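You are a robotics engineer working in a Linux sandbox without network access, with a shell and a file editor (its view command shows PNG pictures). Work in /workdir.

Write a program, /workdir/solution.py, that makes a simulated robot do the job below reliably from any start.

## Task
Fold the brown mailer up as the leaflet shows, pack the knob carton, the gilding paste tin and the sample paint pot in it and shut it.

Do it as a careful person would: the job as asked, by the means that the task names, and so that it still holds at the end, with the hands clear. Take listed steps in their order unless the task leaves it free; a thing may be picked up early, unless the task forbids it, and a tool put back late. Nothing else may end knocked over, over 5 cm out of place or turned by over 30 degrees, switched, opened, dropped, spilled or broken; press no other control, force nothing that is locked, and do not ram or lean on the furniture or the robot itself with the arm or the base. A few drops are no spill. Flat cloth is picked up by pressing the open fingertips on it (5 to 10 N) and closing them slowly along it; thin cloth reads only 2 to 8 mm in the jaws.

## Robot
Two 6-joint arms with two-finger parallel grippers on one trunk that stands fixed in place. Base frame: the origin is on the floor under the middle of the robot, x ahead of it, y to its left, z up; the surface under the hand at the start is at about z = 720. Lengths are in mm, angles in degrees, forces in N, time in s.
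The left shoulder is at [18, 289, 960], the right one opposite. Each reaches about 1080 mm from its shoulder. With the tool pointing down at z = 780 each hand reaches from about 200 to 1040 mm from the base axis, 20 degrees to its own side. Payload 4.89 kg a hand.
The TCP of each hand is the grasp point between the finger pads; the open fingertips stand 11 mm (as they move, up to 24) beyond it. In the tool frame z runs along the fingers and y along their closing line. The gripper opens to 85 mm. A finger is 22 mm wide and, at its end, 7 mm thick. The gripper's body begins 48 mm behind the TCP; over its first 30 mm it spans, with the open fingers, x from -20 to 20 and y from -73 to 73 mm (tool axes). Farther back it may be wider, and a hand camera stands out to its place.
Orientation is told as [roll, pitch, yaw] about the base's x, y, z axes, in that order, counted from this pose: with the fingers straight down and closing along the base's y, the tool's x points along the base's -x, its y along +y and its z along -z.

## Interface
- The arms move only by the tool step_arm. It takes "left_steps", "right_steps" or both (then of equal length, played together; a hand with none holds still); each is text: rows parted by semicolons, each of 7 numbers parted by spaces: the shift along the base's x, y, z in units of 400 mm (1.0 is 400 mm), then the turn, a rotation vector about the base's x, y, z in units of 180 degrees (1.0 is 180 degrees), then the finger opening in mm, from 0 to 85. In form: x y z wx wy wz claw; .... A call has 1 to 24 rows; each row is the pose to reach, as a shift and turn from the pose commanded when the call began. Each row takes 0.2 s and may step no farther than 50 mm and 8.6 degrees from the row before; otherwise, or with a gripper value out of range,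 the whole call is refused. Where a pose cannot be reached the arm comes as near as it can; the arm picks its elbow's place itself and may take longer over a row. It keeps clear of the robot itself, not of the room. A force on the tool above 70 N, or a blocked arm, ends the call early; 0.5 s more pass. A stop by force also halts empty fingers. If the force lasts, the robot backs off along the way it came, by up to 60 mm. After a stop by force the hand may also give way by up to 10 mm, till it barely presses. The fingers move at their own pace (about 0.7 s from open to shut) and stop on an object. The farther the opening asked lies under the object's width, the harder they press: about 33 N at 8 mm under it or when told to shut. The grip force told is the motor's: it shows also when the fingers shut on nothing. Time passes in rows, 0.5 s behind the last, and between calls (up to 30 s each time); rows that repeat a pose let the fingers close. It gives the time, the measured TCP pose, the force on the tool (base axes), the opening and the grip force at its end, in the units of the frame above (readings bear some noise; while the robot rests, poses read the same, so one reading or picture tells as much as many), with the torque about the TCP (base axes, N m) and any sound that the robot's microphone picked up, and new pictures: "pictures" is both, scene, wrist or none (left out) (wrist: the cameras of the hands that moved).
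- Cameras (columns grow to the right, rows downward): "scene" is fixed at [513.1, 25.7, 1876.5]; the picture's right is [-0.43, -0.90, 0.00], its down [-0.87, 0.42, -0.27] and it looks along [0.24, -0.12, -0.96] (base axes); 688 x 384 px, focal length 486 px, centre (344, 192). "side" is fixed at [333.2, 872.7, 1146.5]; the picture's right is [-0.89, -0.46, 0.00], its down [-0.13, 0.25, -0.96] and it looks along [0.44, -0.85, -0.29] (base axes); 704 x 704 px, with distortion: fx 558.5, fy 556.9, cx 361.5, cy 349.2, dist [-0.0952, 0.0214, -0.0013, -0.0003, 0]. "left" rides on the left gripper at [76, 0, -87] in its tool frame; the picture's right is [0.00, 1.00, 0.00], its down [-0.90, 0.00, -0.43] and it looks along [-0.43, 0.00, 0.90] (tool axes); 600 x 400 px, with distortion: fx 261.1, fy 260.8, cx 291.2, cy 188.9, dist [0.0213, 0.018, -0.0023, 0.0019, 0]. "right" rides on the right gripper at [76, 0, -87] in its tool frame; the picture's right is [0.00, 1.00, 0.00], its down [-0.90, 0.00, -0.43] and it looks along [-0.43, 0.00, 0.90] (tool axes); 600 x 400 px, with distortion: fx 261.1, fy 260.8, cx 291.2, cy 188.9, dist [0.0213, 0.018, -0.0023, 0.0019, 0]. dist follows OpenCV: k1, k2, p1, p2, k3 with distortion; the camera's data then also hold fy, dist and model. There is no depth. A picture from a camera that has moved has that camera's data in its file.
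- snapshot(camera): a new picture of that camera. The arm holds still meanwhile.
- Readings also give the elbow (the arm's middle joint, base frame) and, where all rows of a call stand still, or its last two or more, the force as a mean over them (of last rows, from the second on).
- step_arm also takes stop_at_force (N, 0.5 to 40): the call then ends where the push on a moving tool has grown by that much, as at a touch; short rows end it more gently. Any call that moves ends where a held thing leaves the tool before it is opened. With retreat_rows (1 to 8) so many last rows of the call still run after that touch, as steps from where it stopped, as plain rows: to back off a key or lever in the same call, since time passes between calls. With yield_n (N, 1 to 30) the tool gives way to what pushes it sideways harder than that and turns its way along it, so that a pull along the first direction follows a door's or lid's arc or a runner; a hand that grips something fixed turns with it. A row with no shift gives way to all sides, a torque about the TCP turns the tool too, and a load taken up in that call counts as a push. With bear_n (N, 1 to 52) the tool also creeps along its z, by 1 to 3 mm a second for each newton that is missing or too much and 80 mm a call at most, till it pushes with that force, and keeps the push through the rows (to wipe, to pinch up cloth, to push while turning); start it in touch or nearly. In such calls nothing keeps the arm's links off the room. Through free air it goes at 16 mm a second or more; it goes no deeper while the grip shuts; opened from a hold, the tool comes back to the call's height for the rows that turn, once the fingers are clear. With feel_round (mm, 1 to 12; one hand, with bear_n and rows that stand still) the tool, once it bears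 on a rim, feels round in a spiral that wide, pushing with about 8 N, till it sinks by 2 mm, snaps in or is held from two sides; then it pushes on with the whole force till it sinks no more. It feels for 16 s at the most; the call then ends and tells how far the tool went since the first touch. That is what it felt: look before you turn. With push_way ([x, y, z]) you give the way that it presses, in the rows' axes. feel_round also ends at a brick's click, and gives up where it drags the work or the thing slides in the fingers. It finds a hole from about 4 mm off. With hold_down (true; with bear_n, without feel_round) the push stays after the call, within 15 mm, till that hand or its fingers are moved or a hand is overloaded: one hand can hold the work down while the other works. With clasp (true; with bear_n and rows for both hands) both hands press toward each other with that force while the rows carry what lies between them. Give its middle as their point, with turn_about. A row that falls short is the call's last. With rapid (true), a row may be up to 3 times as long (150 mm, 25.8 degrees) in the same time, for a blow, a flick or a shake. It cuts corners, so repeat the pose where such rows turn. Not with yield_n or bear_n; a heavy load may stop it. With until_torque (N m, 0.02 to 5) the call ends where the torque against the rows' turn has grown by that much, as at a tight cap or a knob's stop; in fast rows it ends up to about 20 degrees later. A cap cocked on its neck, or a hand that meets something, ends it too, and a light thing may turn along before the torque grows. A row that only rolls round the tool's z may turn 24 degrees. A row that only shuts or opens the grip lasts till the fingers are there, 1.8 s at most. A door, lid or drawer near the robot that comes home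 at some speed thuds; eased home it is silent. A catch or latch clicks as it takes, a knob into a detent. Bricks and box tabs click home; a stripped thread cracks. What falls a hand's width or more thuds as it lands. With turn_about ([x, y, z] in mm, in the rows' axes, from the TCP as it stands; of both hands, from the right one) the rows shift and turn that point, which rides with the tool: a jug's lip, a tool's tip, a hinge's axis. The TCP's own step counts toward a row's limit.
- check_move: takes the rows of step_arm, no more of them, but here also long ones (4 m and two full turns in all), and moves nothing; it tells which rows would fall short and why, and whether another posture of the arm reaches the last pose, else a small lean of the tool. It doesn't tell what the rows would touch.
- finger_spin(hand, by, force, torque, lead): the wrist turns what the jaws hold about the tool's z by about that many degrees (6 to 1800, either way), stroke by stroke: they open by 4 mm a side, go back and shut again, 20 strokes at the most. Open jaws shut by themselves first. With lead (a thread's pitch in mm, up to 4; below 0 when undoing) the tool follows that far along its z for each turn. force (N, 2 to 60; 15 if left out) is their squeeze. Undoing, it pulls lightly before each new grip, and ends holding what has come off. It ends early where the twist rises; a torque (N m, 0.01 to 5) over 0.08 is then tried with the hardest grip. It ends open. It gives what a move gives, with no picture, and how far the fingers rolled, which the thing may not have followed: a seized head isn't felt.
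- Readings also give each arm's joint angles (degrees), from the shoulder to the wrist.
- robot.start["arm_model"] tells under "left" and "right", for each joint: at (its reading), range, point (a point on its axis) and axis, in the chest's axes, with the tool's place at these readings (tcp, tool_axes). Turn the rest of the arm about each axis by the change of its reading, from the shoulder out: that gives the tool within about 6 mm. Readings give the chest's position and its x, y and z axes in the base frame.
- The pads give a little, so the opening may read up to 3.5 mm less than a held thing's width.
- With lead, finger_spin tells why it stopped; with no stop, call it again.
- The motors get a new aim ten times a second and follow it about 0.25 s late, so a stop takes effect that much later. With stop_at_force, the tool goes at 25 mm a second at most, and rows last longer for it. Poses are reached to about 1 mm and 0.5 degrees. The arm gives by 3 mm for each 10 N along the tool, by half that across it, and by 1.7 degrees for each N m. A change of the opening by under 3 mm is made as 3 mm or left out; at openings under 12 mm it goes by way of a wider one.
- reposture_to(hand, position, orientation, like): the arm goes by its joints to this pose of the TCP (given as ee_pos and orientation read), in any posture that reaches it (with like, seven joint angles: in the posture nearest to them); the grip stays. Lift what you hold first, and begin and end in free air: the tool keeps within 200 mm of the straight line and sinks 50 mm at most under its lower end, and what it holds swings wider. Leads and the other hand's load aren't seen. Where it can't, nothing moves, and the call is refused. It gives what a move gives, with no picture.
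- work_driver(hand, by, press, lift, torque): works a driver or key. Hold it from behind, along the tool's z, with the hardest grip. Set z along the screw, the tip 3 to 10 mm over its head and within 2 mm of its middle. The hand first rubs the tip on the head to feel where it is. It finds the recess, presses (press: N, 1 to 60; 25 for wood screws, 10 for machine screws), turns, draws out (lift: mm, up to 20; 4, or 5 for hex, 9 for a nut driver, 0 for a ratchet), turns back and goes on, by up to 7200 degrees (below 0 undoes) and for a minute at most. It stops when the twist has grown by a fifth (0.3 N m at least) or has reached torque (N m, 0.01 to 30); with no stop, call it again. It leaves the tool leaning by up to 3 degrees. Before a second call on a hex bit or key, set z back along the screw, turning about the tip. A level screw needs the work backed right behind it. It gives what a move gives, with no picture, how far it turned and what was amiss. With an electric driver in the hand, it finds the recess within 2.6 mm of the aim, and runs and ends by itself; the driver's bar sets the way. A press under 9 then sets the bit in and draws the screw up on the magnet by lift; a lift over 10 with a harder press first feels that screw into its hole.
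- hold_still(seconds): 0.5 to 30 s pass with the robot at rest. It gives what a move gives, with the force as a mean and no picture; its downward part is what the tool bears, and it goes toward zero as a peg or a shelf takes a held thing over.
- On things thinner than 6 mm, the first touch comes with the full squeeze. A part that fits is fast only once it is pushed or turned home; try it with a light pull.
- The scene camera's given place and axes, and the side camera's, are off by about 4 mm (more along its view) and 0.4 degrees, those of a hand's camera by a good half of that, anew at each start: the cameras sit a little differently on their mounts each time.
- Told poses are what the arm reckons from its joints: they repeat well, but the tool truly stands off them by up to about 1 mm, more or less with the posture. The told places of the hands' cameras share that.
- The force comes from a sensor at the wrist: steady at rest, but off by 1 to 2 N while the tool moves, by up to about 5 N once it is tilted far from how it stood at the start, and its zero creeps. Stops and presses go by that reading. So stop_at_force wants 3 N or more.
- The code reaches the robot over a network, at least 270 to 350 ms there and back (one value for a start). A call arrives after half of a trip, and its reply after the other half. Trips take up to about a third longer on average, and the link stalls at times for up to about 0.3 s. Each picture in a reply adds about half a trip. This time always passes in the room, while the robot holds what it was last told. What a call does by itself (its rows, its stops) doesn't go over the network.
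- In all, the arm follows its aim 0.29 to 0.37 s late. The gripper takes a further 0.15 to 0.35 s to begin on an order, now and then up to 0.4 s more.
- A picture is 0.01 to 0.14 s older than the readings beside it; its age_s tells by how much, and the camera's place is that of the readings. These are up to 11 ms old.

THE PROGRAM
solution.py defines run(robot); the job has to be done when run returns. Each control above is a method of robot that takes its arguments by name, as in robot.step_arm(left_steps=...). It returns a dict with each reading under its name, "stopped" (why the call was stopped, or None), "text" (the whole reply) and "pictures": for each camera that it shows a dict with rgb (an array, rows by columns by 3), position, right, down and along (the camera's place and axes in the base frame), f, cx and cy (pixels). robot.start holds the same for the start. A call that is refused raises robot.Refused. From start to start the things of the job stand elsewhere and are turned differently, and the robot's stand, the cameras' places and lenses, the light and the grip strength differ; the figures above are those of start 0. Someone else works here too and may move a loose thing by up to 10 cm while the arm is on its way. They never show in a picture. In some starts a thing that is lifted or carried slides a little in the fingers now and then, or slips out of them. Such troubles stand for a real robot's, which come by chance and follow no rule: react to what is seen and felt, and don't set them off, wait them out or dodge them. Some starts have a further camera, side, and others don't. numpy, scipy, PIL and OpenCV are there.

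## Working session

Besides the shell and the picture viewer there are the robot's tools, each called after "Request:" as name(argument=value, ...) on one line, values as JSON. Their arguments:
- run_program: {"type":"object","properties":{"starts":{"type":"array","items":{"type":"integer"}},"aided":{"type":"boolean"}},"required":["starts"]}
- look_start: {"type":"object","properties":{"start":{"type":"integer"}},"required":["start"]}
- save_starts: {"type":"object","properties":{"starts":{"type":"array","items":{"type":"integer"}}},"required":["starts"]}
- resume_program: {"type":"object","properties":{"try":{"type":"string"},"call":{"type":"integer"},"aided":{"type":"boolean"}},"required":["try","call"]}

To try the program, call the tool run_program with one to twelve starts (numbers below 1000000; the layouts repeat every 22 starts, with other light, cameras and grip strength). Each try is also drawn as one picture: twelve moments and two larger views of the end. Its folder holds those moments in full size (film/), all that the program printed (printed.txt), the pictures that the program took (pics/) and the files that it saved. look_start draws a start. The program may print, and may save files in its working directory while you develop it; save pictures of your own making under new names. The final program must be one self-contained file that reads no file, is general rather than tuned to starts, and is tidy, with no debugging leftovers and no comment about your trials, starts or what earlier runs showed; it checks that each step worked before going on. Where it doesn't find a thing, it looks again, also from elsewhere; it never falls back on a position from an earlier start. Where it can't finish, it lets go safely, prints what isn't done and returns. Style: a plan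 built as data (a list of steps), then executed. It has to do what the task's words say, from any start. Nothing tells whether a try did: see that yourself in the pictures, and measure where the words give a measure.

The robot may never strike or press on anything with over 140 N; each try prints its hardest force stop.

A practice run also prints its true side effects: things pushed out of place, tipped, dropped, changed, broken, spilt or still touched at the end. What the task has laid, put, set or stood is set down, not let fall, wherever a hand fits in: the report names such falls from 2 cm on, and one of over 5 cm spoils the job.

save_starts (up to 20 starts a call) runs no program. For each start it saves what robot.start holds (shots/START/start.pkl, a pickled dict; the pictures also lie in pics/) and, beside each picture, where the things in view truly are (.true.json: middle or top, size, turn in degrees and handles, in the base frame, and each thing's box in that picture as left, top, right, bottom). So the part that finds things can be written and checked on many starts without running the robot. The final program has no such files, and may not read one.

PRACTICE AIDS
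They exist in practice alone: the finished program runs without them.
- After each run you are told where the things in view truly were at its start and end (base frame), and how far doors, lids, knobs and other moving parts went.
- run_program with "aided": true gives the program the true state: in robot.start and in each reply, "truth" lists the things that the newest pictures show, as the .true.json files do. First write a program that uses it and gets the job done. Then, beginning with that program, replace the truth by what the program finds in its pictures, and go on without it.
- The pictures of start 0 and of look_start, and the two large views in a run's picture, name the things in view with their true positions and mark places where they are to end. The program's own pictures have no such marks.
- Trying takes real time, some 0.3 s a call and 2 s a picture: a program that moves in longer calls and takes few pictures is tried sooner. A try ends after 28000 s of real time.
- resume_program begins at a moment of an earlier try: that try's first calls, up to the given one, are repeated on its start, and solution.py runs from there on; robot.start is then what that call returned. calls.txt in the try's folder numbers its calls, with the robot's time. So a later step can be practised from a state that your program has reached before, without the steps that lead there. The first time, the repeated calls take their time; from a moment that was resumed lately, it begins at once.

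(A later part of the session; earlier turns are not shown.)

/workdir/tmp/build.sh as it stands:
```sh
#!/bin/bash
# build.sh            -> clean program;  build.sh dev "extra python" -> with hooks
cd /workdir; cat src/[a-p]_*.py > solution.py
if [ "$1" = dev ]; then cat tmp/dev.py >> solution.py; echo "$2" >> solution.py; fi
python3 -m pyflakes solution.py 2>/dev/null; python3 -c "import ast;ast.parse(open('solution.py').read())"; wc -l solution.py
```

```bash
cd /workdir && cat src/d_job.py src/e_place.py src/f_fold.py
```

```text
# ---------------------------------------------------------------- keeping track

STATION = Mailer(540, 0, -90)  # where both hands work well on the mailer
FROM_ABOVE = [Pose(place, upright(), 0) for place in ((0, -20, 250), (70, -50, 290), (-70, -50, 290))]
GOOD_FIT = 0.7


def parked(side):
    return Pose(np.array([side * 260, -40, 170]), upright(), 0)


class Job:
    """The arms, and what is known of the mailer and of the right hand's camera."""

    def __init__(self, robot):
        self.arms = Arms(robot, STATION)
        self.mailer = STATION
        self.mount = np.zeros(6)

    def park(self, *sides):
        """Take the hands up, out to their sides and round the lid to the front."""
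        paths = {}
        for side in sides or HAND:
            u, v, z = self.arms.pose(side).position
            paths[side] = [Pose((u, v, max(z, 160))), Pose((side * 260, v, max(z, 160))),
                           parked(side)]
        self.arms.travel(paths)

    def view_from(self, pose):
        self.arms.travel({RIGHT: [pose]})
        view = self.arms.view("right")
        view.remount(self.mount)
        return view

    def explain(self, view, mailer, expected):
        """The state of the mailer that fits the view best, and how well it does."""
        trials = [search_folds(view, start, expected)
                  for start in (mailer.changed(folds=expected), mailer)]
        mailer = max(trials, key=view.agreement)
        loose = [name for name, angle in mailer.folds.items()
                 if angle > 8 or name in expected or (name == "lid" and angle != 0)]
        mailer, _, share = fit_mailer([view], mailer, loose)
        return share, mailer

    def look(self, expected=None, lookouts=FROM_ABOVE):
        """Measure the mailer afresh; the expected creases may stand at any angle."""
        expected = expected or {}
        self.park()
        for lookout in lookouts:
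            view = self.view_from(lookout)
            share, mailer = self.explain(view, self.mailer, expected)
            if share < GOOD_FIT:
                moved = search_place([view], self.mailer.changed(folds=expected), range(-40, 41, 4))
                share, mailer = self.explain(view, moved.changed(folds=self.mailer.folds), expected)
            if share >= GOOD_FIT:
                self.mailer = self.arms.frame = mailer
                break
        self.arms.travel({RIGHT: [parked(RIGHT)]})
        require(share >= GOOD_FIT, "the mailer cannot be made out")
        return view


# ---------------------------------------------------------------- laying the blank square

PIVOT = (0, 45)  # the middle of the flat blank's weight
# Pairs of edge points, each with the way to push there, that turn the blank anticlockwise.
COUPLES = [(((185, -52.5), 90), ((-185, 52.5), -90)),
           (((76.5, 243), 180), ((-141, -80), 0)),
           (((70, -114), 90), ((-109, 206.5), -70))]


def find_blank(job):
    """Find the flat blank anywhere on the bench, then measure it from above."""
    if job.mailer is STATION:
        views = [job.arms.view(name, job.arms.robot.start) for name in ("scene", "right", "left")]
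        job.mailer = search_place(views, STATION, range(0, 360, 4))
    job.arms.frame = STATION
    job.arms.travel({LEFT: [shifted(parked(LEFT), (-40, 0, 60))]})
    for offset in ((0, -30, 330), (80, -120, 360), (-60, 40, 360)):
        middle = STATION.local(job.mailer.point(*PIVOT))
        view = job.view_from(Pose(middle + offset, upright(), 0))
        mailer, _, share = fit_mailer([view], job.mailer)
        if share < GOOD_FIT:
            found = search_place([view, job.arms.view("scene")], job.mailer, range(0, 360, 4))
            mailer, _, share = fit_mailer([view], found)
        if share >= GOOD_FIT:
            job.mailer = mailer
            return
    raise Setback("the blank is not to be seen")


def misplacement(mailer):
    """How far the blank has to be shifted, and turned, to lie at the station."""
    return (STATION.point(*PIVOT) - mailer.point(*PIVOT)) @ STATION.axes, wrap(-90 - mailer.yaw)


def drag_blank(arms, mailer, shift):
    """Pull the blank along under the shut fingertips, which slip a little on it."""
    start = STATION.local(mailer.point(0, 30, CARD)) + 12 * unit(shift)
    arms.travel({RIGHT: [aim(start + 80 * UP, upright(), 0), aim(start + 8 * UP, upright())]})
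    require(arms.touch(RIGHT, aim(start - 5 * UP, upright())), "no card under the hand")
    pressed = shifted(arms.pose(RIGHT), -6 * UP)
    arms.move({RIGHT: [pressed, shifted(pressed, shift / 0.72), STAY]}, 20)
    arms.back_off(RIGHT)


def turn_blank(arms, mailer, angle):
    """Turn the blank about its middle, pushing on two cut edges, as far as the hands can."""
    choices = []
    for couple in COUPLES:
        couple = [((np.sign(angle) * u, v), way if angle > 0 else 180 - way)
                  for (u, v), way in couple]
        couple.sort(key=lambda push: -mailer.point(*push[0])[1])
        x, y, _ = mailer.point(*couple[0][0]) - mailer.point(*couple[1][0])
        skew = np.degrees(np.arctan2(-x, y))
        part = np.clip(skew + angle, -55, 55) - skew
        if abs(skew) <= 55:
            choices.append((abs(angle - part) + 0.01 * max(abs(skew), abs(skew + part)), part, couple))
    _, part, couple = min(choices, key=lambda choice: choice[0])

    def paths(*moments):
        """Each moment: the turn so far, the fingertips' gap to the edges, and their height."""
        poses = {side: [] for side in HAND}
        for side, (spot, way) in zip(HAND, couple):
            camera = way + 180 * round((180 - mailer.yaw - part / 2 - way) / 180)
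            for spin, gap, height in moments:
                tip = (*spot, levels[side] + height) - (11 + gap) * heading(way) - (*PIVOT, 0)
                poses[side].append(aim(turn(UP, spin) @ tip + (*PIVOT, 0), upright(camera + spin), 0))
        return poses

    arms.frame, levels = mailer, dict.fromkeys(HAND, 0)
    arms.travel(paths((0, 14, 90), (0, 14, 8)))
    for side, (low,) in paths((0, 14, -5)).items():
        require(arms.touch(side, low), "no table under the hand")
        levels[side] = arms.pose(side).position[2] - REACH
        require(levels[side] < 6, "something is in the way")
    spins = np.linspace(0, part, int(abs(part) / 4) + 2)
    arms.move(paths((0, 14, 0.6), (0, 0, 0.6)), 4)
    arms.move(paths(*[(spin, 0, 0.6) for spin in spins], (part, 0, 0.6)), 14)
    arms.travel(paths((part, 5, 3), (part, 10, 130)))


def lay_square(job):
    for _ in range(10):
        find_blank(job)
        shift, angle = misplacement(job.mailer)
        if np.linalg.norm(shift) > (40 if abs(angle) > 4 else 25):
            drag_blank(job.arms, job.mailer, shift)
        elif abs(angle) > 4:
            turn_blank(job.arms, job.mailer, angle)
        else:
            job.arms.frame = job.mailer
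            return
    raise Setback("the blank does not come square")


def calibrate(job):
    """See the blank from three sides: what does not agree is the error of the camera's mount."""
    require(job.arms.frame is job.mailer is not STATION, "the blank does not lie square")
    views = [job.view_from(pose) for pose in (Pose((0, 10, 300), upright(-90), 0),
                                              Pose((0, 50, 260), upright(90), 0),
                                              Pose((20, 30, 220), upright(0), 0))]
    mailer, mount, share = fit_mailer(views, job.mailer, mount=job.mount)
    require(share >= GOOD_FIT, "the views of the blank do not agree")
    job.mailer, job.arms.frame, job.mount = mailer, mailer, mount


# ---------------------------------------------------------------- folding the tray

FLAP = ("outer wall", "wall top", "inner wall")


def both(side, angle, *names):
    return {f"{HAND[side]} {name}": angle for name in names}


def at_edge(hinge, azimuth, radius, angle, lean, above=0):
    """The fingertips' leading edge at a panel that points to azimuth and is raised by angle."""
    raised = turn(heading(azimuth - 90), angle)
    point = np.array([*hinge, CARD / 2]) + raised @ (radius * heading(azimuth) + above * UP)
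    return aim(point, tilted(azimuth, lean, azimuth), 0, (-11, 0, REACH))


def pry(arms, side, hinge, azimuth, length, angle, force):
    """Lift a flat panel by its cut edge: the fingertips press on that, and friction takes it up."""
    def edge(angle, beyond, above):
        return at_edge(hinge, azimuth, length + beyond, angle, 2, above)

    outward = heading(azimuth)
    arms.travel({side: [edge(0, 8, 70), edge(0, 8, 6)]})
    zero = arms.force(side)
    require(arms.touch(side, edge(0, 8, -5)), "no table under the hand")
    level = (arms.pose(side).position - edge(0, 8, -1.1).position) * UP
    bite = force / 3.5
    for _ in range(4):
        arms.move({side: [shifted(edge(0, -bite, -1), level), STAY, STAY]}, 4)
        lack = force - (arms.force(side) - zero) @ outward
        if abs(lack) < 2.5:
            break
        bite += np.clip(lack / 3, -3, 4)
    offset = level - outward * (bite - force / 3)
    arms.move({side: [shifted(edge(a, -force / 3, -1), offset) for a in range(5, angle + 1, 5)]}, 4)
    arms.travel({side: [shifted(edge(angle, 15, 0), offset)]}, 10)


def swing(hinge, azimuth, length, angles, leans, overlap):
    """Poses in which the fingertips, a little way under a panel, push it up through the angles."""
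    poses = []
    for angle in angles:
        lean = np.interp(angle, *leans)
        slant = min(angle + lean, 90)
        pose = at_edge(hinge, azimuth, length - overlap * sind(slant), angle, lean,
                       -CARD / 2 - overlap * cosd(slant))
        lowest = min((pose.position + pose.axes @ (x, 0, REACH))[2] for x in (-11, 11))
        poses.append(shifted(pose, max(0, 3 - lowest) * UP))
    return poses


def fold_front_wall(job):
    arms, wall, leans = job.arms, ((25, -56.5), -90), ((30, 70), (0, 45))
    arms.hold_down(LEFT, 0, 30, tilted(160, 30, -90), 45, brace=(0, -0.2))
    if job.mailer.folds["front wall"] < 12:
        pry(arms, RIGHT, *wall, 57.5, 45, 22)
    else:
        arms.travel({RIGHT: [at_edge(*wall, 75, 0, 0, 90)]})
    push = swing(*wall, 57.5, [15, 25, 40, 55, 70, 85, 100, 115, 133, 133], leans, 10)
    arms.move({RIGHT: [at_edge(*wall, 69.5, 0, 0, 4), *push]}, 12)
    arms.travel({RIGHT: [*swing(*wall, 57.5, [110, 90, 70, 60], leans, 10),
                         aim((40, -110, 110), upright())]}, 25)
    job.park(RIGHT)
    arms.back_off(LEFT)


def start_back_crease(job):
    """The back wall has no free edge: pin it, and tip the base up by the front wall instead."""
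    def tipped(angle, opening=None):
        axes = tilted(90, 0.6 * angle, 0)
        return aim((40, 56.5 - 113 * cosd(angle), CARD / 2 + 113 * sind(angle)), axes, opening,
                   (0, 0, 38))

    arms = job.arms
    arms.hold_down(LEFT, -55, 90, tilted(140, 30, 180), 25)
    arms.travel({RIGHT: [shifted(tipped(0, 85), 70 * UP), tipped(0)]})
    require(arms.grip(RIGHT, 0) > 1, "the front wall is not between the fingers")
    arms.move({RIGHT: [tipped(angle) for angle in (10, 20, 30, 40, 50, 60, 70, 70, 55, 40)]}, 15)
    arms.back_off(LEFT, 150)
    arms.move({RIGHT: [tipped(angle) for angle in (30, 20, 10, 0)],
               LEFT: [aim((-220, 0, 150), tilted(180, 40, -90))]}, 15)
    arms.grip(RIGHT, 60)
    arms.back_off(RIGHT)


def hold_flap(arms, side):
    arms.hold_down(side, side * 132, 0, tilted(90 - 90 * side, 38, -90), 25)


def fold_back_wall(job):
    """Push the lid over from behind, which folds the crease below it."""
    def behind(angle):
        gap = CARD / 2 + 11 * sind(angle) + max(37 * cosd(angle), -5 * cosd(angle))
        return aim((108, 56.5 + 128 * cosd(angle) + gap * sind(angle),
                    max(12, CARD / 2 + 128 * sind(angle) - gap * cosd(angle))), axes)

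    arms, axes = job.arms, tilted(0, 45, -90)
    hold_flap(arms, LEFT)
    arms.travel({RIGHT: [aim((200, 130, 130), axes, 0), aim((155, 180, 14), axes)]}, 25)
    arms.move({RIGHT: [behind(a) for a in (15, 25, 35, 45, 60, 75, 90, 105, 120, 130, 139, 139)]}, 25)
    arms.travel({RIGHT: [*map(behind, (120, 100, 80, 60)), aim((200, 130, 110), axes)]}, 30)
    arms.back_off(LEFT)


# Fingertip paths round the ears of one side: u, v, z, and the wrist's lean along u and v.
BACK_EAR = [(185, 100, 80, 45, 0), (128, 95, 16, 45, 0), (130, 60, 16, 42, -8),
            (122, 35, 16, 35, -15), (100, 20, 14, 15, -22), (75, 22, 14, 5, -22),
            (60, 32, 14, 0, -20), (56, 39, 14, 0, -15), (72, 20, 14, 0, -15),
            (65, -5, 90, 0, -12), (128, -60, 100, 0, 0)]
FRONT_EAR = [(140, -110, 90, 15, -10), (128, -95, 14, 15, -10), (130, -60, 14, 25, -10),
             (122, -35, 16, 32, 0), (100, -20, 15, 25, 8), (75, -22, 14, 12, 10),
             (60, -32, 14, 0, 10), (56, -39, 14, 0, 8), (72, -20, 14, 0, 0), (65, -5, 90, 0, 0)]


def fold_ears(job, side):
    arms = job.arms
    hold_flap(arms, -side)
    for name, path in (("back ear", BACK_EAR), ("front ear", FRONT_EAR)):
        if job.mailer.folds[f"{HAND[side]} {name}"] < 65:
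            poses = [aim((side * u, v, z),
                         tilted(np.degrees(np.arctan2(lv, side * lu)), np.hypot(lu, lv), -90), 0)
                     for u, v, z, lu, lv in path]
            arms.travel({side: poses[:2]})
            arms.move({side: poses[2:8]}, 14)
            arms.travel({side: poses[8:]}, 25)
    arms.back_off(-side)


# The fingertips' leading edge on its way under a side flap: u, z, and the wrist's lean outwards.
UNDER_FLAP = [(227, 10, 18), (206, 11, 20), (200, 18, 26), (185, 28, 34), (160, 36, 42),
              (135, 44, 45), (112, 51, 40), (96, 52, 30)]


def under_flap(side, u, z, lean, pitch=0):
    azimuth = 90 - 90 * side
    return aim((side * u, 0, z), pitched(pitch) @ tilted(azimuth, lean, azimuth), 0, (-11, 0, REACH))


def raise_flap(job, side):
    """Lift the long side flap off the table and crease it at the base."""
    arms, azimuth = job.arms, 90 - 90 * side
    arms.hold_down(-side, -side * 20, 0, tilted(azimuth + 180, 5, -90), 40,
                   brace=(side * 0.15, 0), height=100)
    if sum(job.mailer.folds[name] for name in both(side, 0, *FLAP)) < 12:
        pry(arms, side, (side * 154.6, 0), azimuth, 58.9, 55, 17)
    push = [under_flap(side, *row) for row in UNDER_FLAP]
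    arms.travel({side: [under_flap(side, 227, 70, 18), push[0]]})
    arms.move({side: [*push, under_flap(side, 87, 51, 28), STAY, STAY]}, 14)
    arms.travel({side: [*push[:-4:-1], under_flap(side, 175, 55, 40),
                        under_flap(side, 230, 130, 20)]}, 25)
    arms.back_off(-side, 100)


def hold_ears(arms, side):
    """Stand front and back wall upright by pressing down on the tops of their ears."""
    def on_ears(wall, lean):
        slant = wall - 50
        opening = min(85, 2 * (49.5 - 61.5 * sind(slant)))
        v = (56.5 - 54.5 * sind(slant)) * sind(lean) / max(np.tan(np.radians(slant)), 0.3)
        return aim((side * 95, v, CARD / 2 + 54.5 * cosd(slant)),
                   tilted(-90, lean, 90 - 90 * side), opening, (0, 0, reach(opening)))

    start = on_ears(55, 0)
    arms.travel({side: [shifted(start, 90 * UP)._replace(opening=85), Pose(start.position + 14 * UP)]})
    zero = arms.force(side)
    arms.move({side: [on_ears(wall, np.interp(wall, [72, 88], [0, 10]))
                      for wall in (55, 55, 58, 62, 66, 70, 74, 78, 82, 86, 90, 92, 92)
                      for _ in range(2)]}, 4)
    arms.bear(side, 20)
    require((arms.force(side) - zero)[2] > 10, "the fingers slipped off the ears")


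def over_wall(u, z, opening, pitch=15):
    return aim((u, 0, z), pitched(pitch) @ upright(), opening)


def hold_wall(arms, side):
    """Hold the tray down by its finished side wall."""
    arms.travel({side: [over_wall(side * 90, 100, 36), over_wall(side * 90, 24, 36)]})
    require(5 < arms.grip(side, 0) < 16, "the side wall is not between the fingers")
    arms.bear(side, 25)


# The inner fingertip's u and z, the opening, and the wrist's lean outwards.
CREASE = [(107, 52, 0, 25), (103, 68, 0, 18), (100, 75, 0, 10), (89, 73, 0, 3), (86, 68, 0, 0),
          (83, 62, 0, 0), (82, 58, 0, 0), (78, 62, 0, 0), (68, 69, 0, 0), (58, 70, 50, 0)]
ROLL = [(50, 60, 52, 0), (50, 50, 52, 0), (54, 40, 48, 0), (62, 30, 38, 0), (70, 24, 28, 0),
        (78, 22, 20, 0), (90, 22, 0, 0)]


def roll_wall(job, side):
    """Roll the flap over the ears and pinch it down inside, until its tabs click into the base."""
    def astride(u, z, opening, lean):
        axes = pitched(15) @ tilted(0, side * lean, -90)
        return aim((side * u, 0, z), axes, opening, (0, side * opening / 2, reach(opening)))

    def twisted(angle):
        return aim((side * 94.8, -36 * sind(15), 22 + 36 * cosd(15) - angle / 8),
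                   pitched(15) @ tilted(0, -side * angle, -90), 0,
                   (0, -side * (4.5 + 18 * sind(angle)), REACH - 36))

    arms, by_ears = job.arms, side == LEFT
    (hold_ears if by_ears else hold_wall)(arms, -side)
    arms.travel({side: [under_flap(side, 240, 90, 30, 15), under_flap(side, 210, 30, 34, 15)]})
    arms.move({side: [under_flap(side, *row, 15) for row in UNDER_FLAP[3:]]}, 14)
    arms.move({side: [astride(*row) for row in CREASE] + [STAY] * 3}, 8)
    if by_ears:
        arms.pushes.pop(-side)
        arms.move({-side: [Pose(arms.pose(-side).position + 8 * UP, None, 24), STAY]}, 4)
    arms.move({side: [pose for row in ROLL for pose in (astride(*row), STAY, STAY)]}, 8)
    if by_ears:
        arms.move({-side: [Pose(arms.pose(-side).position - 3 * UP, None, 17), STAY]}, 4)
        arms.bear(-side, 16)
    arms.move({side: [pose for angle in (4, 8, 12) for pose in (twisted(angle), STAY, STAY)]}, 8)
    arms.grip(side, 40)
    arms.travel({side: [over_wall(side * 90, 85, 40, 12), over_wall(side * 90, 75, 0, 12),
                        STAY, STAY, over_wall(side * 90, 70, 0, 12)]})
    arms.move({side: [over_wall(side * 90, 50, 0, 12), STAY]}, 4)
    arms.back_off(side, 50)
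    arms.pushes.pop(-side, None)
    arms.grip(-side, 36)
    arms.back_off(-side)
```

```bash
cd /workdir && cat src/g_pack.py src/h_shut.py src/p_plan.py && cat tmp/dev.py tmp/res.py
```

```text
# ---------------------------------------------------------------- packing

# The grip is how far above its bottom the fingertips hold a good. The wrist leans away from the
# standing lid, the more so the nearer the good's spot in the tray lies to it.
Good = namedtuple("Good", "name top width grip spot lean")
GOODS = [Good("knob carton", Top(34, 60, 28, False), 34, 11, (-33, -8), 10),
         Good("gilding paste tin", Top(35, None, 20, True), 43, 6.5, (26, 25), 22),
         Good("sample paint pot", Top(40, None, 33, False), 40, 15, (30, -22), 6)]
BOARD = 9.0  # thickness of the board that the goods wait on
VANTAGES = [(460, 190, 360), (250, 80, 360), (480, 20, 330), (330, 300, 330)]
GATE = (165, -25)  # beside the tray, where a good is lifted over the wall
SEEN = 0.85


def find_good(job, good):
    """Search for a good from afar and measure it from close above. Also gives its neighbours."""
    job.arms.frame = STATION
    for vantage in VANTAGES:
        view = job.view_from(Pose(vantage, upright(), 0))
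        rough = {other: find_top(view, other.top, BOARD, STATION.point(*vantage[:2]), 260, 2)
                 for other in GOODS[GOODS.index(good):]}
        if rough[good].score < SEEN:
            continue
        place = rough.pop(good).place
        view = job.view_from(Pose(STATION.local(place) + (0, 45, 170), upright(), 0))
        place = find_top(view, good.top, BOARD, place, 110, 2).place
        around = view.project(place + 36 * np.array([heading(a) for a in range(0, 360, 10)]))
        floor = BOARD if np.median(view.sample(view.card, around)) > 0 else 0
        close = find_top(view, good.top, floor, place, 10, 1)
        if close.score >= SEEN:
            return close, [other.place for other in rough.values() if other.score >= SEEN]
    raise Setback(f"the {good.name} is not to be seen")


def holding(good, place, camera=-90, opening=None):
    """The pose in which the hand holds a good whose bottom is at the place."""
    return aim(place + good.grip * UP, tilted(camera, good.lean, camera), opening,
               (0, 0, reach(good.width)))


def set_down(arms, depth, opening):
    """Lower what the right hand holds until it stands, and let go of it."""
    arms.move({RIGHT: [shifted(arms.pose(RIGHT), -depth * UP)]}, 3, True, stop_at_force=3)
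    arms.grip(RIGHT, opening)


def pack(job, good):
    arms = job.arms
    sighting, neighbours = find_good(job, good)
    arms.frame = job.mailer
    place, gate = job.mailer.local(sighting.place), np.array([*GATE, 0.0])
    neighbours = sorted((job.mailer.local(other) - place for other in neighbours), key=np.linalg.norm)
    camera = -90
    if good.top.length:
        camera = sighting.azimuth - job.mailer.yaw
    elif neighbours:
        camera = np.degrees(np.arctan2(neighbours[0][1], neighbours[0][0]))
    camera = wrap(camera + 70, 180) - 70

    arms.travel({RIGHT: [holding(good, place + 80 * UP, camera, good.width + 20),
                         holding(good, place + 40 * UP, camera)]})
    require(not arms.move({RIGHT: [holding(good, place, camera)]}, 5, stop_at_force=4),
            f"the fingers met something on their way round the {good.name}")
    require(-2.5 < arms.grip(RIGHT, good.width - 4) - good.width < 4,
            f"the {good.name} is not between the fingers")

    way = np.linspace(0, gate - place, 50)[:, :2]
    crowded = any(np.linalg.norm(way - other[:2], axis=1).min() < 75 for other in neighbours)
    height = UP * (47 if crowded else 20)
    spot = np.array([*good.spot, CARD])
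    over_wall = [holding(good, gate + 73 * UP), holding(good, spot + 70 * UP)]
    arms.move({RIGHT: [holding(good, place * (1, 1, 0) + height, camera), STAY,
                       holding(good, gate + height), STAY, over_wall[0], STAY, STAY,
                       over_wall[1], STAY]}, 25, True)
    require(arms.width(RIGHT) > good.width - 2.5, f"the {good.name} is no longer in the hand")
    if arms.move({RIGHT: [holding(good, spot + 14 * UP)]}, 5, True, stop_at_force=4):
        arms.move({RIGHT: [over_wall[1], STAY, STAY, over_wall[0], STAY,
                           holding(good, gate + (40, 0, 20))]}, 25, True)
        raise Setback(f"there is no room for the {good.name}")
    set_down(arms, 20, good.width + 6)
    arms.travel({RIGHT: [shifted(arms.pose(RIGHT), 80 * UP), STAY, over_wall[0]]}, 25)


def check_packed(job, good):
    sighting = find_top(job.look(), good.top, CARD, job.mailer.origin, 80, 1)
    u, v, _ = job.mailer.local(sighting.place)
    require(sighting.score >= SEEN and abs(u) < 70 and abs(v) < 42,
            f"the {good.name} is not in the tray")


# ---------------------------------------------------------------- shutting the lid

LID_HINGE = (57.5, 59.7)  # v and z
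LID_LENGTH, LID_HALF_WIDTH = 109.7, 81.7


def by_lid(u, along, ahead, angle=0):
    """A point so far along the lid from its hinge, and so far ahead of its inner side."""
    return np.array([u, *LID_HINGE]) + pitched(angle) @ (0, -ahead, along)


def at_wing(side, beyond, ahead, opening, along=56):
    """From the side, with the front finger's pad so far beyond the wing's crease and ahead."""
    azimuth = 90 - 90 * side
    return aim(by_lid(side * (LID_HALF_WIDTH + beyond), along, ahead - opening / 2),
               tilted(azimuth, 55, azimuth), opening, (0, 0, reach(opening)))


WING = [(36, -30, 45), (34, -5, 45), (29, 10, 45), (19, 21, 45), (8, 27, 45), (-2, 29, 45),
        (-14, 28, 45), (-24, 21, 40), (-31, 12, 30), (-33, 8, 14), (-33, 4.5, 6)]
TUCK = [(36, -5), (31, 10), (21, 22), (10, 29), (0, 33), (-9, 35), (-9, 35)]


def pinch_wing(arms, side):
    """Sweep a wing round and press it flat against the lid, so that it rests turned well in."""
    arms.travel({side: [at_wing(side, 110, -30, 45, 90), at_wing(side, *WING[0])]})
    arms.move({side: [at_wing(side, *row) for row in WING[1:]]}, 10)
    require(2 < arms.grip(side, 0) < 14, "the wing is not between the fingers")


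def release_wing(arms, side):
    arms.move({side: [at_wing(side, -33, 15, 30)] * 4
               + [at_wing(side, -20, 28, 50), at_wing(side, 40, 28, 50)]}, 15)


def fold_lid_flaps(job):
    """Fold the wings and the tuck forward. The left hand steadies the lid by its wing."""
    def at_tuck(beyond, ahead, u=-5):
        return aim(by_lid(u, LID_LENGTH + beyond, ahead), upright(0), 0)

    arms = job.arms
    hold_wall(arms, RIGHT)
    pinch_wing(arms, LEFT)
    arms.pushes.pop(RIGHT)
    arms.grip(RIGHT, 36)
    arms.back_off(RIGHT)
    arms.travel({RIGHT: [over_wall(230, 110, 45)]})
    pinch_wing(arms, RIGHT)
    release_wing(arms, RIGHT)
    arms.travel({RIGHT: [at_wing(RIGHT, 60, -10, 0, 190), at_tuck(75, -25, 20), at_tuck(36, -20)]})
    arms.move({RIGHT: [at_tuck(*row) for row in TUCK]}, 10)
    arms.travel({RIGHT: [at_tuck(15, 35), at_tuck(70, 25), at_tuck(70, 25, 200)]}, 25)
    release_wing(arms, LEFT)


# The lid's angle, and where the front finger holds the tuck: beyond the lid's end and ahead.
ARC = [(10, -4, 29), (20, -5, 29), (30, -6, 29), (40, -8, 28), (50, -10, 28), (58, -11, 28),
       (62, -11, 28), (65, -12, 28), (67, -13, 28), (69, -14, 28)]
# The lid's angle, how far along it the rear finger presses, the opening, and the wrist's pitch.
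PRESS = [(72, 82, 44, 20), (80, 85, 44, 0), (86, 85, 44, -8), (89, 92, 20, -8), (90, 100, 0, 0)]


def shut_lid(job):
    """Lead the lid over by its corner, the tuck held in; once that is inside, press it home."""
    def at_corner(angle, beyond, ahead, slack=1):
        opening = (max(ahead, 28) + 1.5) / cosd(angle / 2) + slack
        return aim(by_lid(-5, LID_LENGTH + beyond, ahead, angle), pitched(angle / 2) @ upright(0),
                   opening, (0, opening / 2, reach(opening)))

    def on_lid(angle, along, opening, pitch):
        return aim(by_lid(-5, along, -CARD / 2, angle), pitched(pitch) @ upright(0), opening,
                   (0, -opening / 2, reach(opening)))

    def behind(gap, z=25, u=-5):
        return aim((u, 68.2 + gap, z), tilted(125, 45, 125), 0)

    arms, start = job.arms, np.clip(job.mailer.folds["lid"], 0, 55)
    arms.travel({LEFT: [behind(50, 110, -190), behind(40, 60), behind(8)],
                 RIGHT: [shifted(parked(RIGHT), 120 * UP), at_corner(start, 75, 10, 15)]})
    arms.move({LEFT: [behind(-1)],
               RIGHT: [at_corner(start, *row)
                       for row in ((55, 15, 15), (32, 26, 15), (10, 30, 10), (-3, 30, 4))]}, 10)
    arms.move({RIGHT: [at_corner(*row) for row in ARC if row[0] > start] + [STAY] * 2}, 6)
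    arms.move({RIGHT: [pose for row in PRESS for pose in (on_lid(*row), STAY, STAY)]}, 8)
    arms.touch(RIGHT, shifted(arms.pose(RIGHT), -12 * UP), 20)
    arms.back_off(RIGHT)
    arms.travel({LEFT: [behind(40, 80)]})


FROM_THE_SIDE = [Pose((200, 20, z), tilted(0, 30, -90), 0) for z in (130, 170)]


def check_shut(job):
    job.look({"lid": 90, "tuck": 90}, FROM_THE_SIDE)
    require(job.mailer.folds["lid"] > 84 and job.mailer.folds["tuck"] > 70, "the lid is not shut")


# ---------------------------------------------------------------- the plan

Step = namedtuple("Step", "title action check")
TRIES = 4


def folded(angles):
    """The check that the creases rest at about the given angles, or beyond."""
    def check(job):
        job.look(angles)
        short = [name for name, angle in angles.items() if job.mailer.folds[name] < angle - 15]
        require(not short, f"not folded far enough: {', '.join(short)}")
    return check


PLAN = [
    Step("lay the blank square", lay_square, calibrate),
    Step("fold the front wall up", fold_front_wall, folded({"front wall": 72})),
    Step("start the back wall's crease", start_back_crease, folded({"back wall": 28})),
    Step("fold the back wall up", fold_back_wall, folded({"back wall": 66})),
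    *(Step(f"fold the {HAND[side]} ears in", partial(fold_ears, side=side),
           folded(both(side, 85, "front ear", "back ear"))) for side in (RIGHT, LEFT)),
    *(Step(f"raise the {HAND[side]} flap", partial(raise_flap, side=side),
           folded(both(side, 45, "outer wall") | both(side, 10, "wall top", "inner wall")))
      for side in (RIGHT, LEFT)),
    *(Step(f"roll the {HAND[side]} wall in", partial(roll_wall, side=side),
           folded(both(side, 90, *FLAP) | {"front wall": 88, "back wall": 88}))
      for side in (LEFT, RIGHT)),
    *(Step(f"pack the {good.name}", partial(pack, good=good), partial(check_packed, good=good))
      for good in GOODS),
    Step("fold the lid's wings and tuck", fold_lid_flaps,
         folded({"left wing": 98, "right wing": 98, "tuck": 52})),
    Step("shut the lid", shut_lid, check_shut),
]


def let_go(arms):
    """Set down what is carried, open what is shut on something, and draw both hands back."""
    for side in HAND:
        arms.take_stock(side)
        width = arms.width(side)
        if arms.aims[side].opening < width - 1:
            if side == RIGHT and width > 30 and arms.aims[side].opening > 25:
                set_down(arms, 90, width + 6)
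            else:
                arms.grip(side, min(width + 25, 85))
    for side in HAND:
        arms.back_off(side)


def carry_out(job, step):
    for _ in range(TRIES):
        print(step.title)
        try:
            step.action(job)
        except Setback as setback:
            print(f"  setback: {setback}")
            let_go(job.arms)
        try:
            return step.check(job)
        except Setback as setback:
            print(f"  check failed: {setback}")
    raise Setback(f"{TRIES} tries did not do it")


def run(robot):
    job = Job(robot)
    for index, step in enumerate(PLAN):
        try:
            carry_out(job, step)
        except (Setback, robot.Refused) as trouble:
            print(f"Giving up ({trouble}). Not done: {'; '.join(s.title for s in PLAN[index:])}.")
            let_go(job.arms)
            return
    print("The mailer is folded, packed and shut.")


# ======== development hooks ========
import time as _time, pickle as _pickle
_T0 = _time.time(); np.set_printoptions(suppress=True)
def _log(*a):
    with open('log.txt', 'a') as f: _print(*a, file=f)
_print = print
def print(*a, **k):
    _print(*a, **k); _log('##', *a)
def _abbr(n): return ''.join(w[0] for w in n.split())
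_PIV={'back wall':(0,56.5),'front wall':(0,-56.5),'left outer wall':(-93.3,0),'right outer wall':(93.3,0),'brown mailer':(0,0)}
def _truth(reply): return {t['name'].replace('brown mailer ', ''): t for t in reply.get('truth') or []}
def _true_frame(T):
    A=np.array([_PIV[n] for n in _PIV if n in T]); B=np.array([T[n].get('pivot',T[n]['centre'])[:2] for n in _PIV if n in T])
    if len(A)==0: return None
    a=A-A.mean(0); q=B-B.mean(0)
    yaw=np.degrees(np.arctan2((a[:,0]*q[:,1]-a[:,1]*q[:,0]).sum(),(a*q).sum()))
    if len(A)<3:
        if 'brown mailer' not in T: return None
        yaw=T['brown mailer']['yaw']
    c=B.mean(0)-turn(UP,yaw)[:2,:2]@A.mean(0)
    return Mailer(*c,yaw,{('tuck' if n=='tuck flap' else n.replace('lid wing','wing')):t['now'] for n,t in T.items() if 'now' in t})
def _folds(m): return ' '.join('%s=%.0f'%(_abbr(n),a) for n,a in m.folds.items() if abs(a)>1.5)
class _Spy:
    def __init__(s, robot): s.r=robot; s.start=robot.start; s.Refused=robot.Refused; s.n=0; s.shot=robot.start; s.time=0
    def snapshot(s, camera):
        s.n+=1; r=s.r.snapshot(camera=camera); _log(s.n,'snapshot',camera)
        if camera=='right': s.shot=r
        return r
    def hold_still(s, **k): s.n+=1; return s.r.hold_still(**k)
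    def step_arm(s, **k):
        s.n+=1; L=s.r.step_arm(**k); F=_JOB.arms.frame; s.time=L['time']; o=[]
        for h in ('left','right'):
            if h+'_steps' in k: o.append('%s %s F%s w%.1f/%.0f'%(h[0],np.round(F.local(np.array(L[h+'_ee_pos'])),1),np.round(np.array(L[h+'_contact_force'])@F.axes),L[h+'_gripper_width'],L[h+'_grasp_force']))
        m=_true_frame(_truth(L))
        extra=[l[:90] for l in L['text'].split('\n') if l and not any(l.startswith(x) for x in('time','left_','right_','chest','left j','right j','stops so','stopped in'))]
        _log(s.n,'t%.0f/%.0f'%(L['time'],_time.time()-_T0),*o,(L['stopped'] or '').replace('the force on the tool','F').replace('stopped in ','').replace(' hand','')[:44],*extra,'' if m is None else '| %s %.1f %s'%(np.round(F.local(m.origin)[:2],1),wrap(m.yaw-F.yaw),_folds(m)))
        return L
def _compare(tag, job):
    e=job.mailer; m=_true_frame(_truth(job.arms.robot.shot))
    _log('   LOOK',tag,'c%d'%job.arms.robot.n,np.round(e.origin[:2],1),round(e.yaw,1),'share %.2f'%_SHARE[0],_folds(e))
    if m is not None: _log('   TRUE err',np.round(m.local(e.origin)[:2],1),round(wrap(e.yaw-m.yaw),2),_folds(m))
    _pickle.dump((e.origin,e.yaw,e.folds,job.mount),open('state_%03d.pkl'%job.arms.robot.n,'wb'))
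_SHARE=[0]
_fit=fit_mailer
def fit_mailer(*a,**k):
    r=_fit(*a,**k); _SHARE[0]=r[2]; return r
_look=Job.look
def _look2(job,*a,**k):
    try: return _look(job,*a,**k)
    finally: _compare('look',job)
Job.look=_look2
_top=find_top
def find_top(view,top,floor,middle,radius,pitch):
    s=_top(view,top,floor,middle,radius,pitch); n=[g.name for g in GOODS if g.top==top]; t=_truth(_JOB.arms.robot.shot).get(n[0]) if n else None
    _log('   TOP',n,'floor',floor,'r',radius,'%.2f'%s.score,np.round(s.place),'az %.0f'%s.azimuth,'' if t is None else 'err %s true z %.0f yaw %.0f'%(np.round(s.place[:2]-t['centre'][:2]),t['centre'][2],t['yaw'])); return s
_find=find_blank
def find_blank(job):
    _find(job); _compare('find',job)
_init=Job.__init__
def _init2(job,robot):
    global _JOB; _JOB=job; _init(job,robot)
    if RESUME:
        key=min(RESUME,key=lambda t:abs(t-robot.start['time'])); robot.n,o,yaw,folds,mount=RESUME[key]; job.mailer=job.arms.frame=Mailer(o[0],o[1],yaw,folds); job.mount=np.array(mount)
        for side in HAND: job.arms.aims[side]=job.arms.aims[side]._replace(opening=0)
Job.__init__=_init2
_carry=carry_out
def carry_out(job,step):
    _log('STEP',step.title,'after call',job.arms.robot.n)
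    _carry(job,step)
    if step.check is calibrate: _compare('calib',job); _log('   mount',np.round(job.mount,2))
_run=run
def run(robot):
    PLAN[:]=PLAN[FIRST:LAST]
    spy=_Spy(robot); _run(spy); AFTER(_JOB); _print('sim %.0f real %.0f calls %d'%(spy.time,_time.time()-_T0,spy.n))
RESUME=None; FIRST=0; LAST=None
def AFTER(job): pass
"""res.py FIRST LAST run_dir[:call] ...   -> dev build that resumes at PLAN[FIRST]; prints the call numbers"""
import sys,re,pickle,subprocess,glob
first,last=int(sys.argv[1]),sys.argv[2]
G={}; exec(''.join(open(f).read() for f in sorted(glob.glob('/workdir/src/[a-p]_*.py'))),G); title=G['PLAN'][first].title; R={}; extra=''
for a in sys.argv[3:]:
    if '=' in a or a.startswith('exec'): extra+='\n'+a; continue
    d,_,c=a.partition(':'); d=glob.glob('/workdir/runs/'+d)[0]
    c=int(c) if c else int(re.search(r'STEP %s after call (\d+)'%re.escape(title),open(d+'/log.txt').read())[1])
    f=max(x for x in glob.glob(d+'/state_*.pkl') if int(x[-7:-4])<=c)
    o,yaw,folds,mount=pickle.load(open(f,'rb')); t=float([l for l in open(d+'/calls.txt') if l.split()[0]==str(c)][0].split()[1])
    R[t]=(c,[round(float(x),2) for x in o],round(float(yaw),2),{k:round(float(v),1) for k,v in folds.items()},[round(float(x),3) for x in mount]); print(d.split('/')[-1],'call',c,'t',t,f[-13:])
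subprocess.run(['/workdir/tmp/build.sh','dev','FIRST=%d; LAST=%s; RESUME=%r%s'%(first,last,R,extra)])
```

```bash
cd /workdir && cat src/b_vision.py; ls runs | tail -20; ls runs/053_start3
```

```text
# ---------------------------------------------------------------- seeing the mailer

CARD_WARMTH = 0.33  # log(red / blue) of the card, over that of the grey table
BENCH = ((400, 900), (-650, 420))  # the part of the table that is searched, in x and y


def finger_mask(opening):
    """The part of a hand camera's picture that the fingers take up."""
    right = [(36 + 1.25 * opening, 198), (58 + 1.6 * opening, 248), (320, 362 - 0.5 * opening),
             (320, 420)]
    return np.int32(symmetric(right)) + (292, 0)


class View:
    """One picture, freed of distortion, with its colours judged against the table's."""

    def __init__(self, picture, opening=None):
        self.lens = np.array([[picture["f"], 0, picture["cx"]],
                              [0, picture.get("fy", picture["f"]), picture["cy"]], [0, 0, 1]])
        self.told_position = np.array(picture["position"], float)
        self.told_axes = np.array([picture[key] for key in ("right", "down", "along")], float)
        self.remount(np.zeros(6))
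        distortion = np.array(picture.get("dist", [0] * 5), float)
        rgb = np.asarray(picture["rgb"], np.float32)
        self.rgb = cv2.undistort(rgb, self.lens, distortion)
        clear = cv2.undistort(np.ones(rgb.shape[:2], np.float32), self.lens, distortion)
        if opening is not None:
            cv2.fillPoly(clear, [finger_mask(opening)], 0)
        self.clear = clear > 0.99
        self.colour = np.log(cv2.GaussianBlur(self.rgb, (0, 0), 0.8) + 4)
        self.colour -= self.table_colour()
        warmth = self.colour[..., 0] - self.colour[..., 2]
        greyish = (warmth > -0.2) & (self.colour.mean(axis=2) > np.log(0.38))
        card = np.clip((warmth - 0.55 * CARD_WARMTH) / 0.1, -1, 1)
        self.card = (card * self.clear * ((card > 0) | greyish)).astype(np.float32)

    def remount(self, error):
        """Correct the camera's told place by a shift and a turn in its own axes."""
        self.position = self.told_position + error[:3] @ self.told_axes
        self.axes = cv2.Rodrigues(np.radians(error[3:]))[0] @ self.told_axes

    def project(self, points):
        seen = (points - self.position) @ self.axes.T @ self.lens.T
        return seen[..., :2] / np.maximum(seen[..., 2:], 1.0)

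    def cast(self, points, z):
        """Where the lines of sight through the points meet the level z."""
        rays = points - self.position
        return self.position + rays * (z - self.position[2]) / np.minimum(rays[:, 2:], -20)

    @staticmethod
    def sample(image, pixels):
        """The image between its pixels; zero outside it."""
        where = [pixels[..., 1], pixels[..., 0]]
        if image.ndim == 2:
            return map_coordinates(image, where, order=1, output=np.float32)
        return np.stack([map_coordinates(image[..., k], where, order=1) for k in range(3)], -1)

    def table_colour(self):
        """The log colour of the table: the least warm of the large, lit areas on the bench."""
        pixels = self.project(grid(*BENCH, 6, TABLE)).reshape(-1, 2)
        colours = self.sample(self.colour, pixels[self.sample(self.clear, pixels) > 0.99])
        require(len(colours) > 100, "the table is not in view")
        light = colours.mean(axis=1)
        colours = colours[light > np.percentile(light, 80) - 0.45]
        warmth = colours[:, 0] - colours[:, 2]
        levels = np.arange(-0.4, 1.2, 0.01)
        votes = (np.abs(warmth - levels[:, None]) < 0.03).sum(axis=1)
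        level = levels[np.argmax(votes > 0.45 * votes.max())]
        return np.median(colours[np.abs(warmth - level - 0.03) < 0.06], axis=0)

    def silhouette(self, mailer):
        mask = np.zeros(self.card.shape, np.uint8)
        for corners in mailer.faces():
            pixels = np.clip(self.project(corners), -5000, 5000)
            cv2.fillConvexPoly(mask, cv2.convexHull(np.int32(pixels * 16)), 1, shift=4)
        return mask

    def agreement(self, mailer):
        """Card-coloured pixels that the mailer would cover, less table-coloured ones."""
        return cv2.mean(self.card * self.silhouette(mailer))[0] * self.card.size

    def outline(self, mailer):
        """The rim points in the picture, moved out by the card's thickness, and their normals."""
        points, outward, normal = mailer.rims()
        pixels = self.project(points)
        across = (self.project(points + np.cross(normal, outward)) - pixels)[:, ::-1] * (1, -1)
        across /= np.linalg.norm(across, axis=1, keepdims=True) + 1e-9
        across *= np.sign(((self.project(points + outward) - pixels) * across).sum(1))[:, None]
        thickness = np.abs(((self.project(points + normal * CARD / 2) - pixels) * across).sum(1))
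        return pixels + across * thickness[:, None], across

    def edges(self, mailer, span):
        """Search across the mailer's expected silhouette for the step from card to table.

        Gives the rim points that found one, where, their normals, and how many were tried.
        """
        pixels, across = self.outline(mailer)
        mask = self.silhouette(mailer)
        tried = np.ones(len(pixels), bool)
        for distance in (2.5, 6):
            tried &= self.sample(mask, pixels + across * distance) < 0.3
        for distance in (-4, 4):
            tried &= np.abs(self.sample(self.card, pixels + across * distance)) > 0.05
        index = np.flatnonzero(tried)
        pixels, across = pixels[index, None], across[index, None]
        offsets = np.arange(-span - 3, span + 3.1, 0.5)
        profile = self.sample(self.card, pixels + across * offsets[:, None])
        profile = uniform_filter1d(profile, 5, axis=1)
        step = np.minimum(profile[:, :-12], 1) - profile[:, 12:]
        sharp = profile[:, 4:-8] - profile[:, 8:-4]
        best = np.argmax(step + 0.5 * sharp - 0.3 * np.abs(offsets[6:-6]) / span, axis=1)
        pixels = pixels + across * offsets[6:-6][best][:, None, None]
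        colours = self.sample(self.rgb, pixels + across * np.arange(-4, 4.1, 0.5)[:, None])
        inside, outside = colours[:, :2].mean(1), colours[:, -2:].mean(1)
        share = np.einsum("nkc,nc->nk", colours - outside[:, None], inside - outside)
        share = np.clip(share / (((inside - outside) ** 2).sum(1)[:, None] + 1), 0, 1)
        found = pixels[:, 0] + across[:, 0] * (share[:, 2:-2].sum(1) * 0.5 - 3.25)[:, None]
        good = step[np.arange(len(best)), best] > 1.3
        return index[good], found[good], across[good, 0], len(index)


def grid(xs, ys, pitch, z):
    x, y = np.meshgrid(np.arange(*xs, pitch), np.arange(*ys, pitch), indexing="ij")
    return np.dstack([x, y, np.full(x.shape, z)])


def search_place(views, mailer, spins, pitch=4):
    """The place and turn in which the mailer best covers what is card-coloured."""
    places = grid((150, 1250), (-800, 700), pitch, TABLE + CARD)
    seen = np.array([view.sample(view.card, view.project(places)) for view in views])
    evidence = (seen.sum(0) / np.maximum((seen != 0).sum(0), 1)).astype(np.float32)
    half, best = 300 // pitch, (-np.inf, None)
    for spin in spins:
        shape = np.zeros((2 * half + 1,) * 2, np.float32)
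        for corners in mailer.changed(spin=spin).faces():
            corners = views[0].cast(corners, TABLE + CARD) - mailer.origin
            outline = np.int32((corners[:, 1::-1] / pitch + half) * 16)
            cv2.fillConvexPoly(shape, cv2.convexHull(outline), 1, shift=4)
        template = 2 * shape - cv2.dilate(shape, np.ones((13, 13), np.uint8))
        scores = cv2.matchTemplate(evidence, template, cv2.TM_CCORR)
        row, column = np.unravel_index(scores.argmax(), scores.shape)
        if scores.max() > best[0]:
            shift = places[row + half, column + half] - mailer.origin
            best = (scores.max(), mailer.changed(shift[:2], spin))
    return best[1]


def search_folds(view, mailer, names):
    """Try each doubtful crease at all angles and keep the one that explains the picture."""
    for name in [*names] * 2:
        trials = [mailer] + [mailer.changed(folds={name: angle}) for angle in range(0, 101, 5)]
        mailer = max(trials, key=lambda trial: view.agreement(trial) + 60 * (trial is mailer))
    return mailer


def fit_mailer(views, mailer, loose=(), mount=None, spans=(14, 8, 4, 2, 2)):
    """Fit the mailer's place and its loose creases to the edges in the views.

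    With a mount error given, that is fitted as well. Gives the mailer, the mount error and the
    share of the expected silhouette that was found where the fit puts it.
    """
    def trial(x):
        for view in views if mount is not None else ():
            view.remount(x[-6:])
        return mailer.changed(x[:2], x[2], {name: mailer.folds[name] + change
                                            for name, change in zip(loose, x[3:])})

    def misses(x):
        moved = trial(x)
        return np.concatenate([((view.outline(moved)[0][index] - found) * across).sum(1)
                               for view, (index, found, across, _) in zip(views, edges)])

    spread = [30, 30, 10] + [4] * len(loose) + ([] if mount is None else [1] * 3 + [0.1] * 3)
    stiffness = 1 / np.array(spread, float) ** 2
    x = np.r_[np.zeros(3 + len(loose)), [] if mount is None else mount]
    for span in spans:
        edges = [view.edges(trial(x), span) for view in views]
        miss = misses(x)
        slopes = np.column_stack([(misses(x + 0.05 * e) - miss) / 0.05 for e in np.eye(len(x))])
        change = np.zeros(len(x))
        for _ in range(6):
            weighted = slopes.T / (1 + ((miss + slopes @ change) / (0.3 * span)) ** 2)
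            change = -np.linalg.solve(weighted @ slopes + np.diag(stiffness),
                                      weighted @ miss + stiffness * x)
        x = x + change
    share = (np.abs(misses(x)) < 1.6).sum() / max(sum(edge[3] for edge in edges), 40)
    return trial(x), x[-6:], share


# ---------------------------------------------------------------- seeing the goods

Top = namedtuple("Top", "width length height dark")  # a round top has no length
Sighting = namedtuple("Sighting", "score place azimuth")


def top_outline(top):
    if top.length is None:
        return [top.width / 2 * heading(azimuth)[:2] for azimuth in range(0, 360, 6)]
    return symmetric([(top.length / 2, -top.width / 2), (top.length / 2, top.width / 2)])


def find_top(view, top, floor, middle, radius, pitch):
    """The best match near middle for a good's top: by its outline, and a little by its tone."""
    half = int(40 / pitch)
    places = grid(*[(c - radius - 40, c + radius + 40) for c in middle[:2]], pitch,
                  TABLE + floor + top.height)
    pixels = view.project(places)
    colour = view.sample(view.colour, pixels)
    dx, dy = np.gradient(cv2.GaussianBlur(colour, (0, 0), 0.8), axis=(0, 1))
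    strength = (dx * dx + dy * dy).sum(2) + 0.05 ** 2
    clear = cv2.erode(view.sample(view.clear, pixels), np.ones((5, 5))) > 0.99
    tone = np.clip((colour[..., 2] - np.log(0.55)) / 0.2, -1, 1) * (-1 if top.dark else 1)
    features = np.dstack([(dx * dx - dy * dy).sum(2) / strength, 2 * (dx * dy).sum(2) / strength,
                          tone, np.sqrt(strength)]) * clear[..., None]
    points, normals = rim_points(top_outline(top), pitch)
    best = None
    for azimuth in np.arange(0, 180, 2 * pitch) if top.length else [0]:
        axes = turn(UP, azimuth)[:2, :2]
        nx, ny = (normals @ axes.T).T
        template = np.zeros((2 * half + 1, 2 * half + 1, 4), np.float32)
        for channel, scale, weight in ((0, 1, nx * nx - ny * ny), (1, 1, 2 * nx * ny),
                                       (2, 0.8, 0.15), (3, 1, 0.3)):
            cells = np.rint(scale * points @ axes.T / pitch + half).astype(int)
            np.add.at(template, (*cells.T, channel), weight / len(points))
        scores = cv2.matchTemplate(features.astype(np.float32), template, cv2.TM_CCORR)
        row, column = np.unravel_index(scores.argmax(), scores.shape)
        if best is None or scores.max() > best.score:
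            best = Sighting(scores.max(), places[row + half, column + half] - top.height * UP, azimuth)
    return best
047_start0
048_start0
049_start0
050_start1
050_start11
050_start17
050_start20
050_start4
050_start9
051_start1
051_start11
051_start17
051_start20
052_start0
052_start14
052_start3
052_start7
053_start12
053_start3
053_start5
calls.txt
film
film.png
log.txt
pics
printed.txt
solution.py
state_003.pkl
state_011.pkl
state_020.pkl
state_026.pkl
state_044.pkl
state_058.pkl
state_069.pkl
state_083.pkl
state_097.pkl
state_114.pkl
state_130.pkl
state_154.pkl
state_161.pkl
state_173.pkl
state_193.pkl
```

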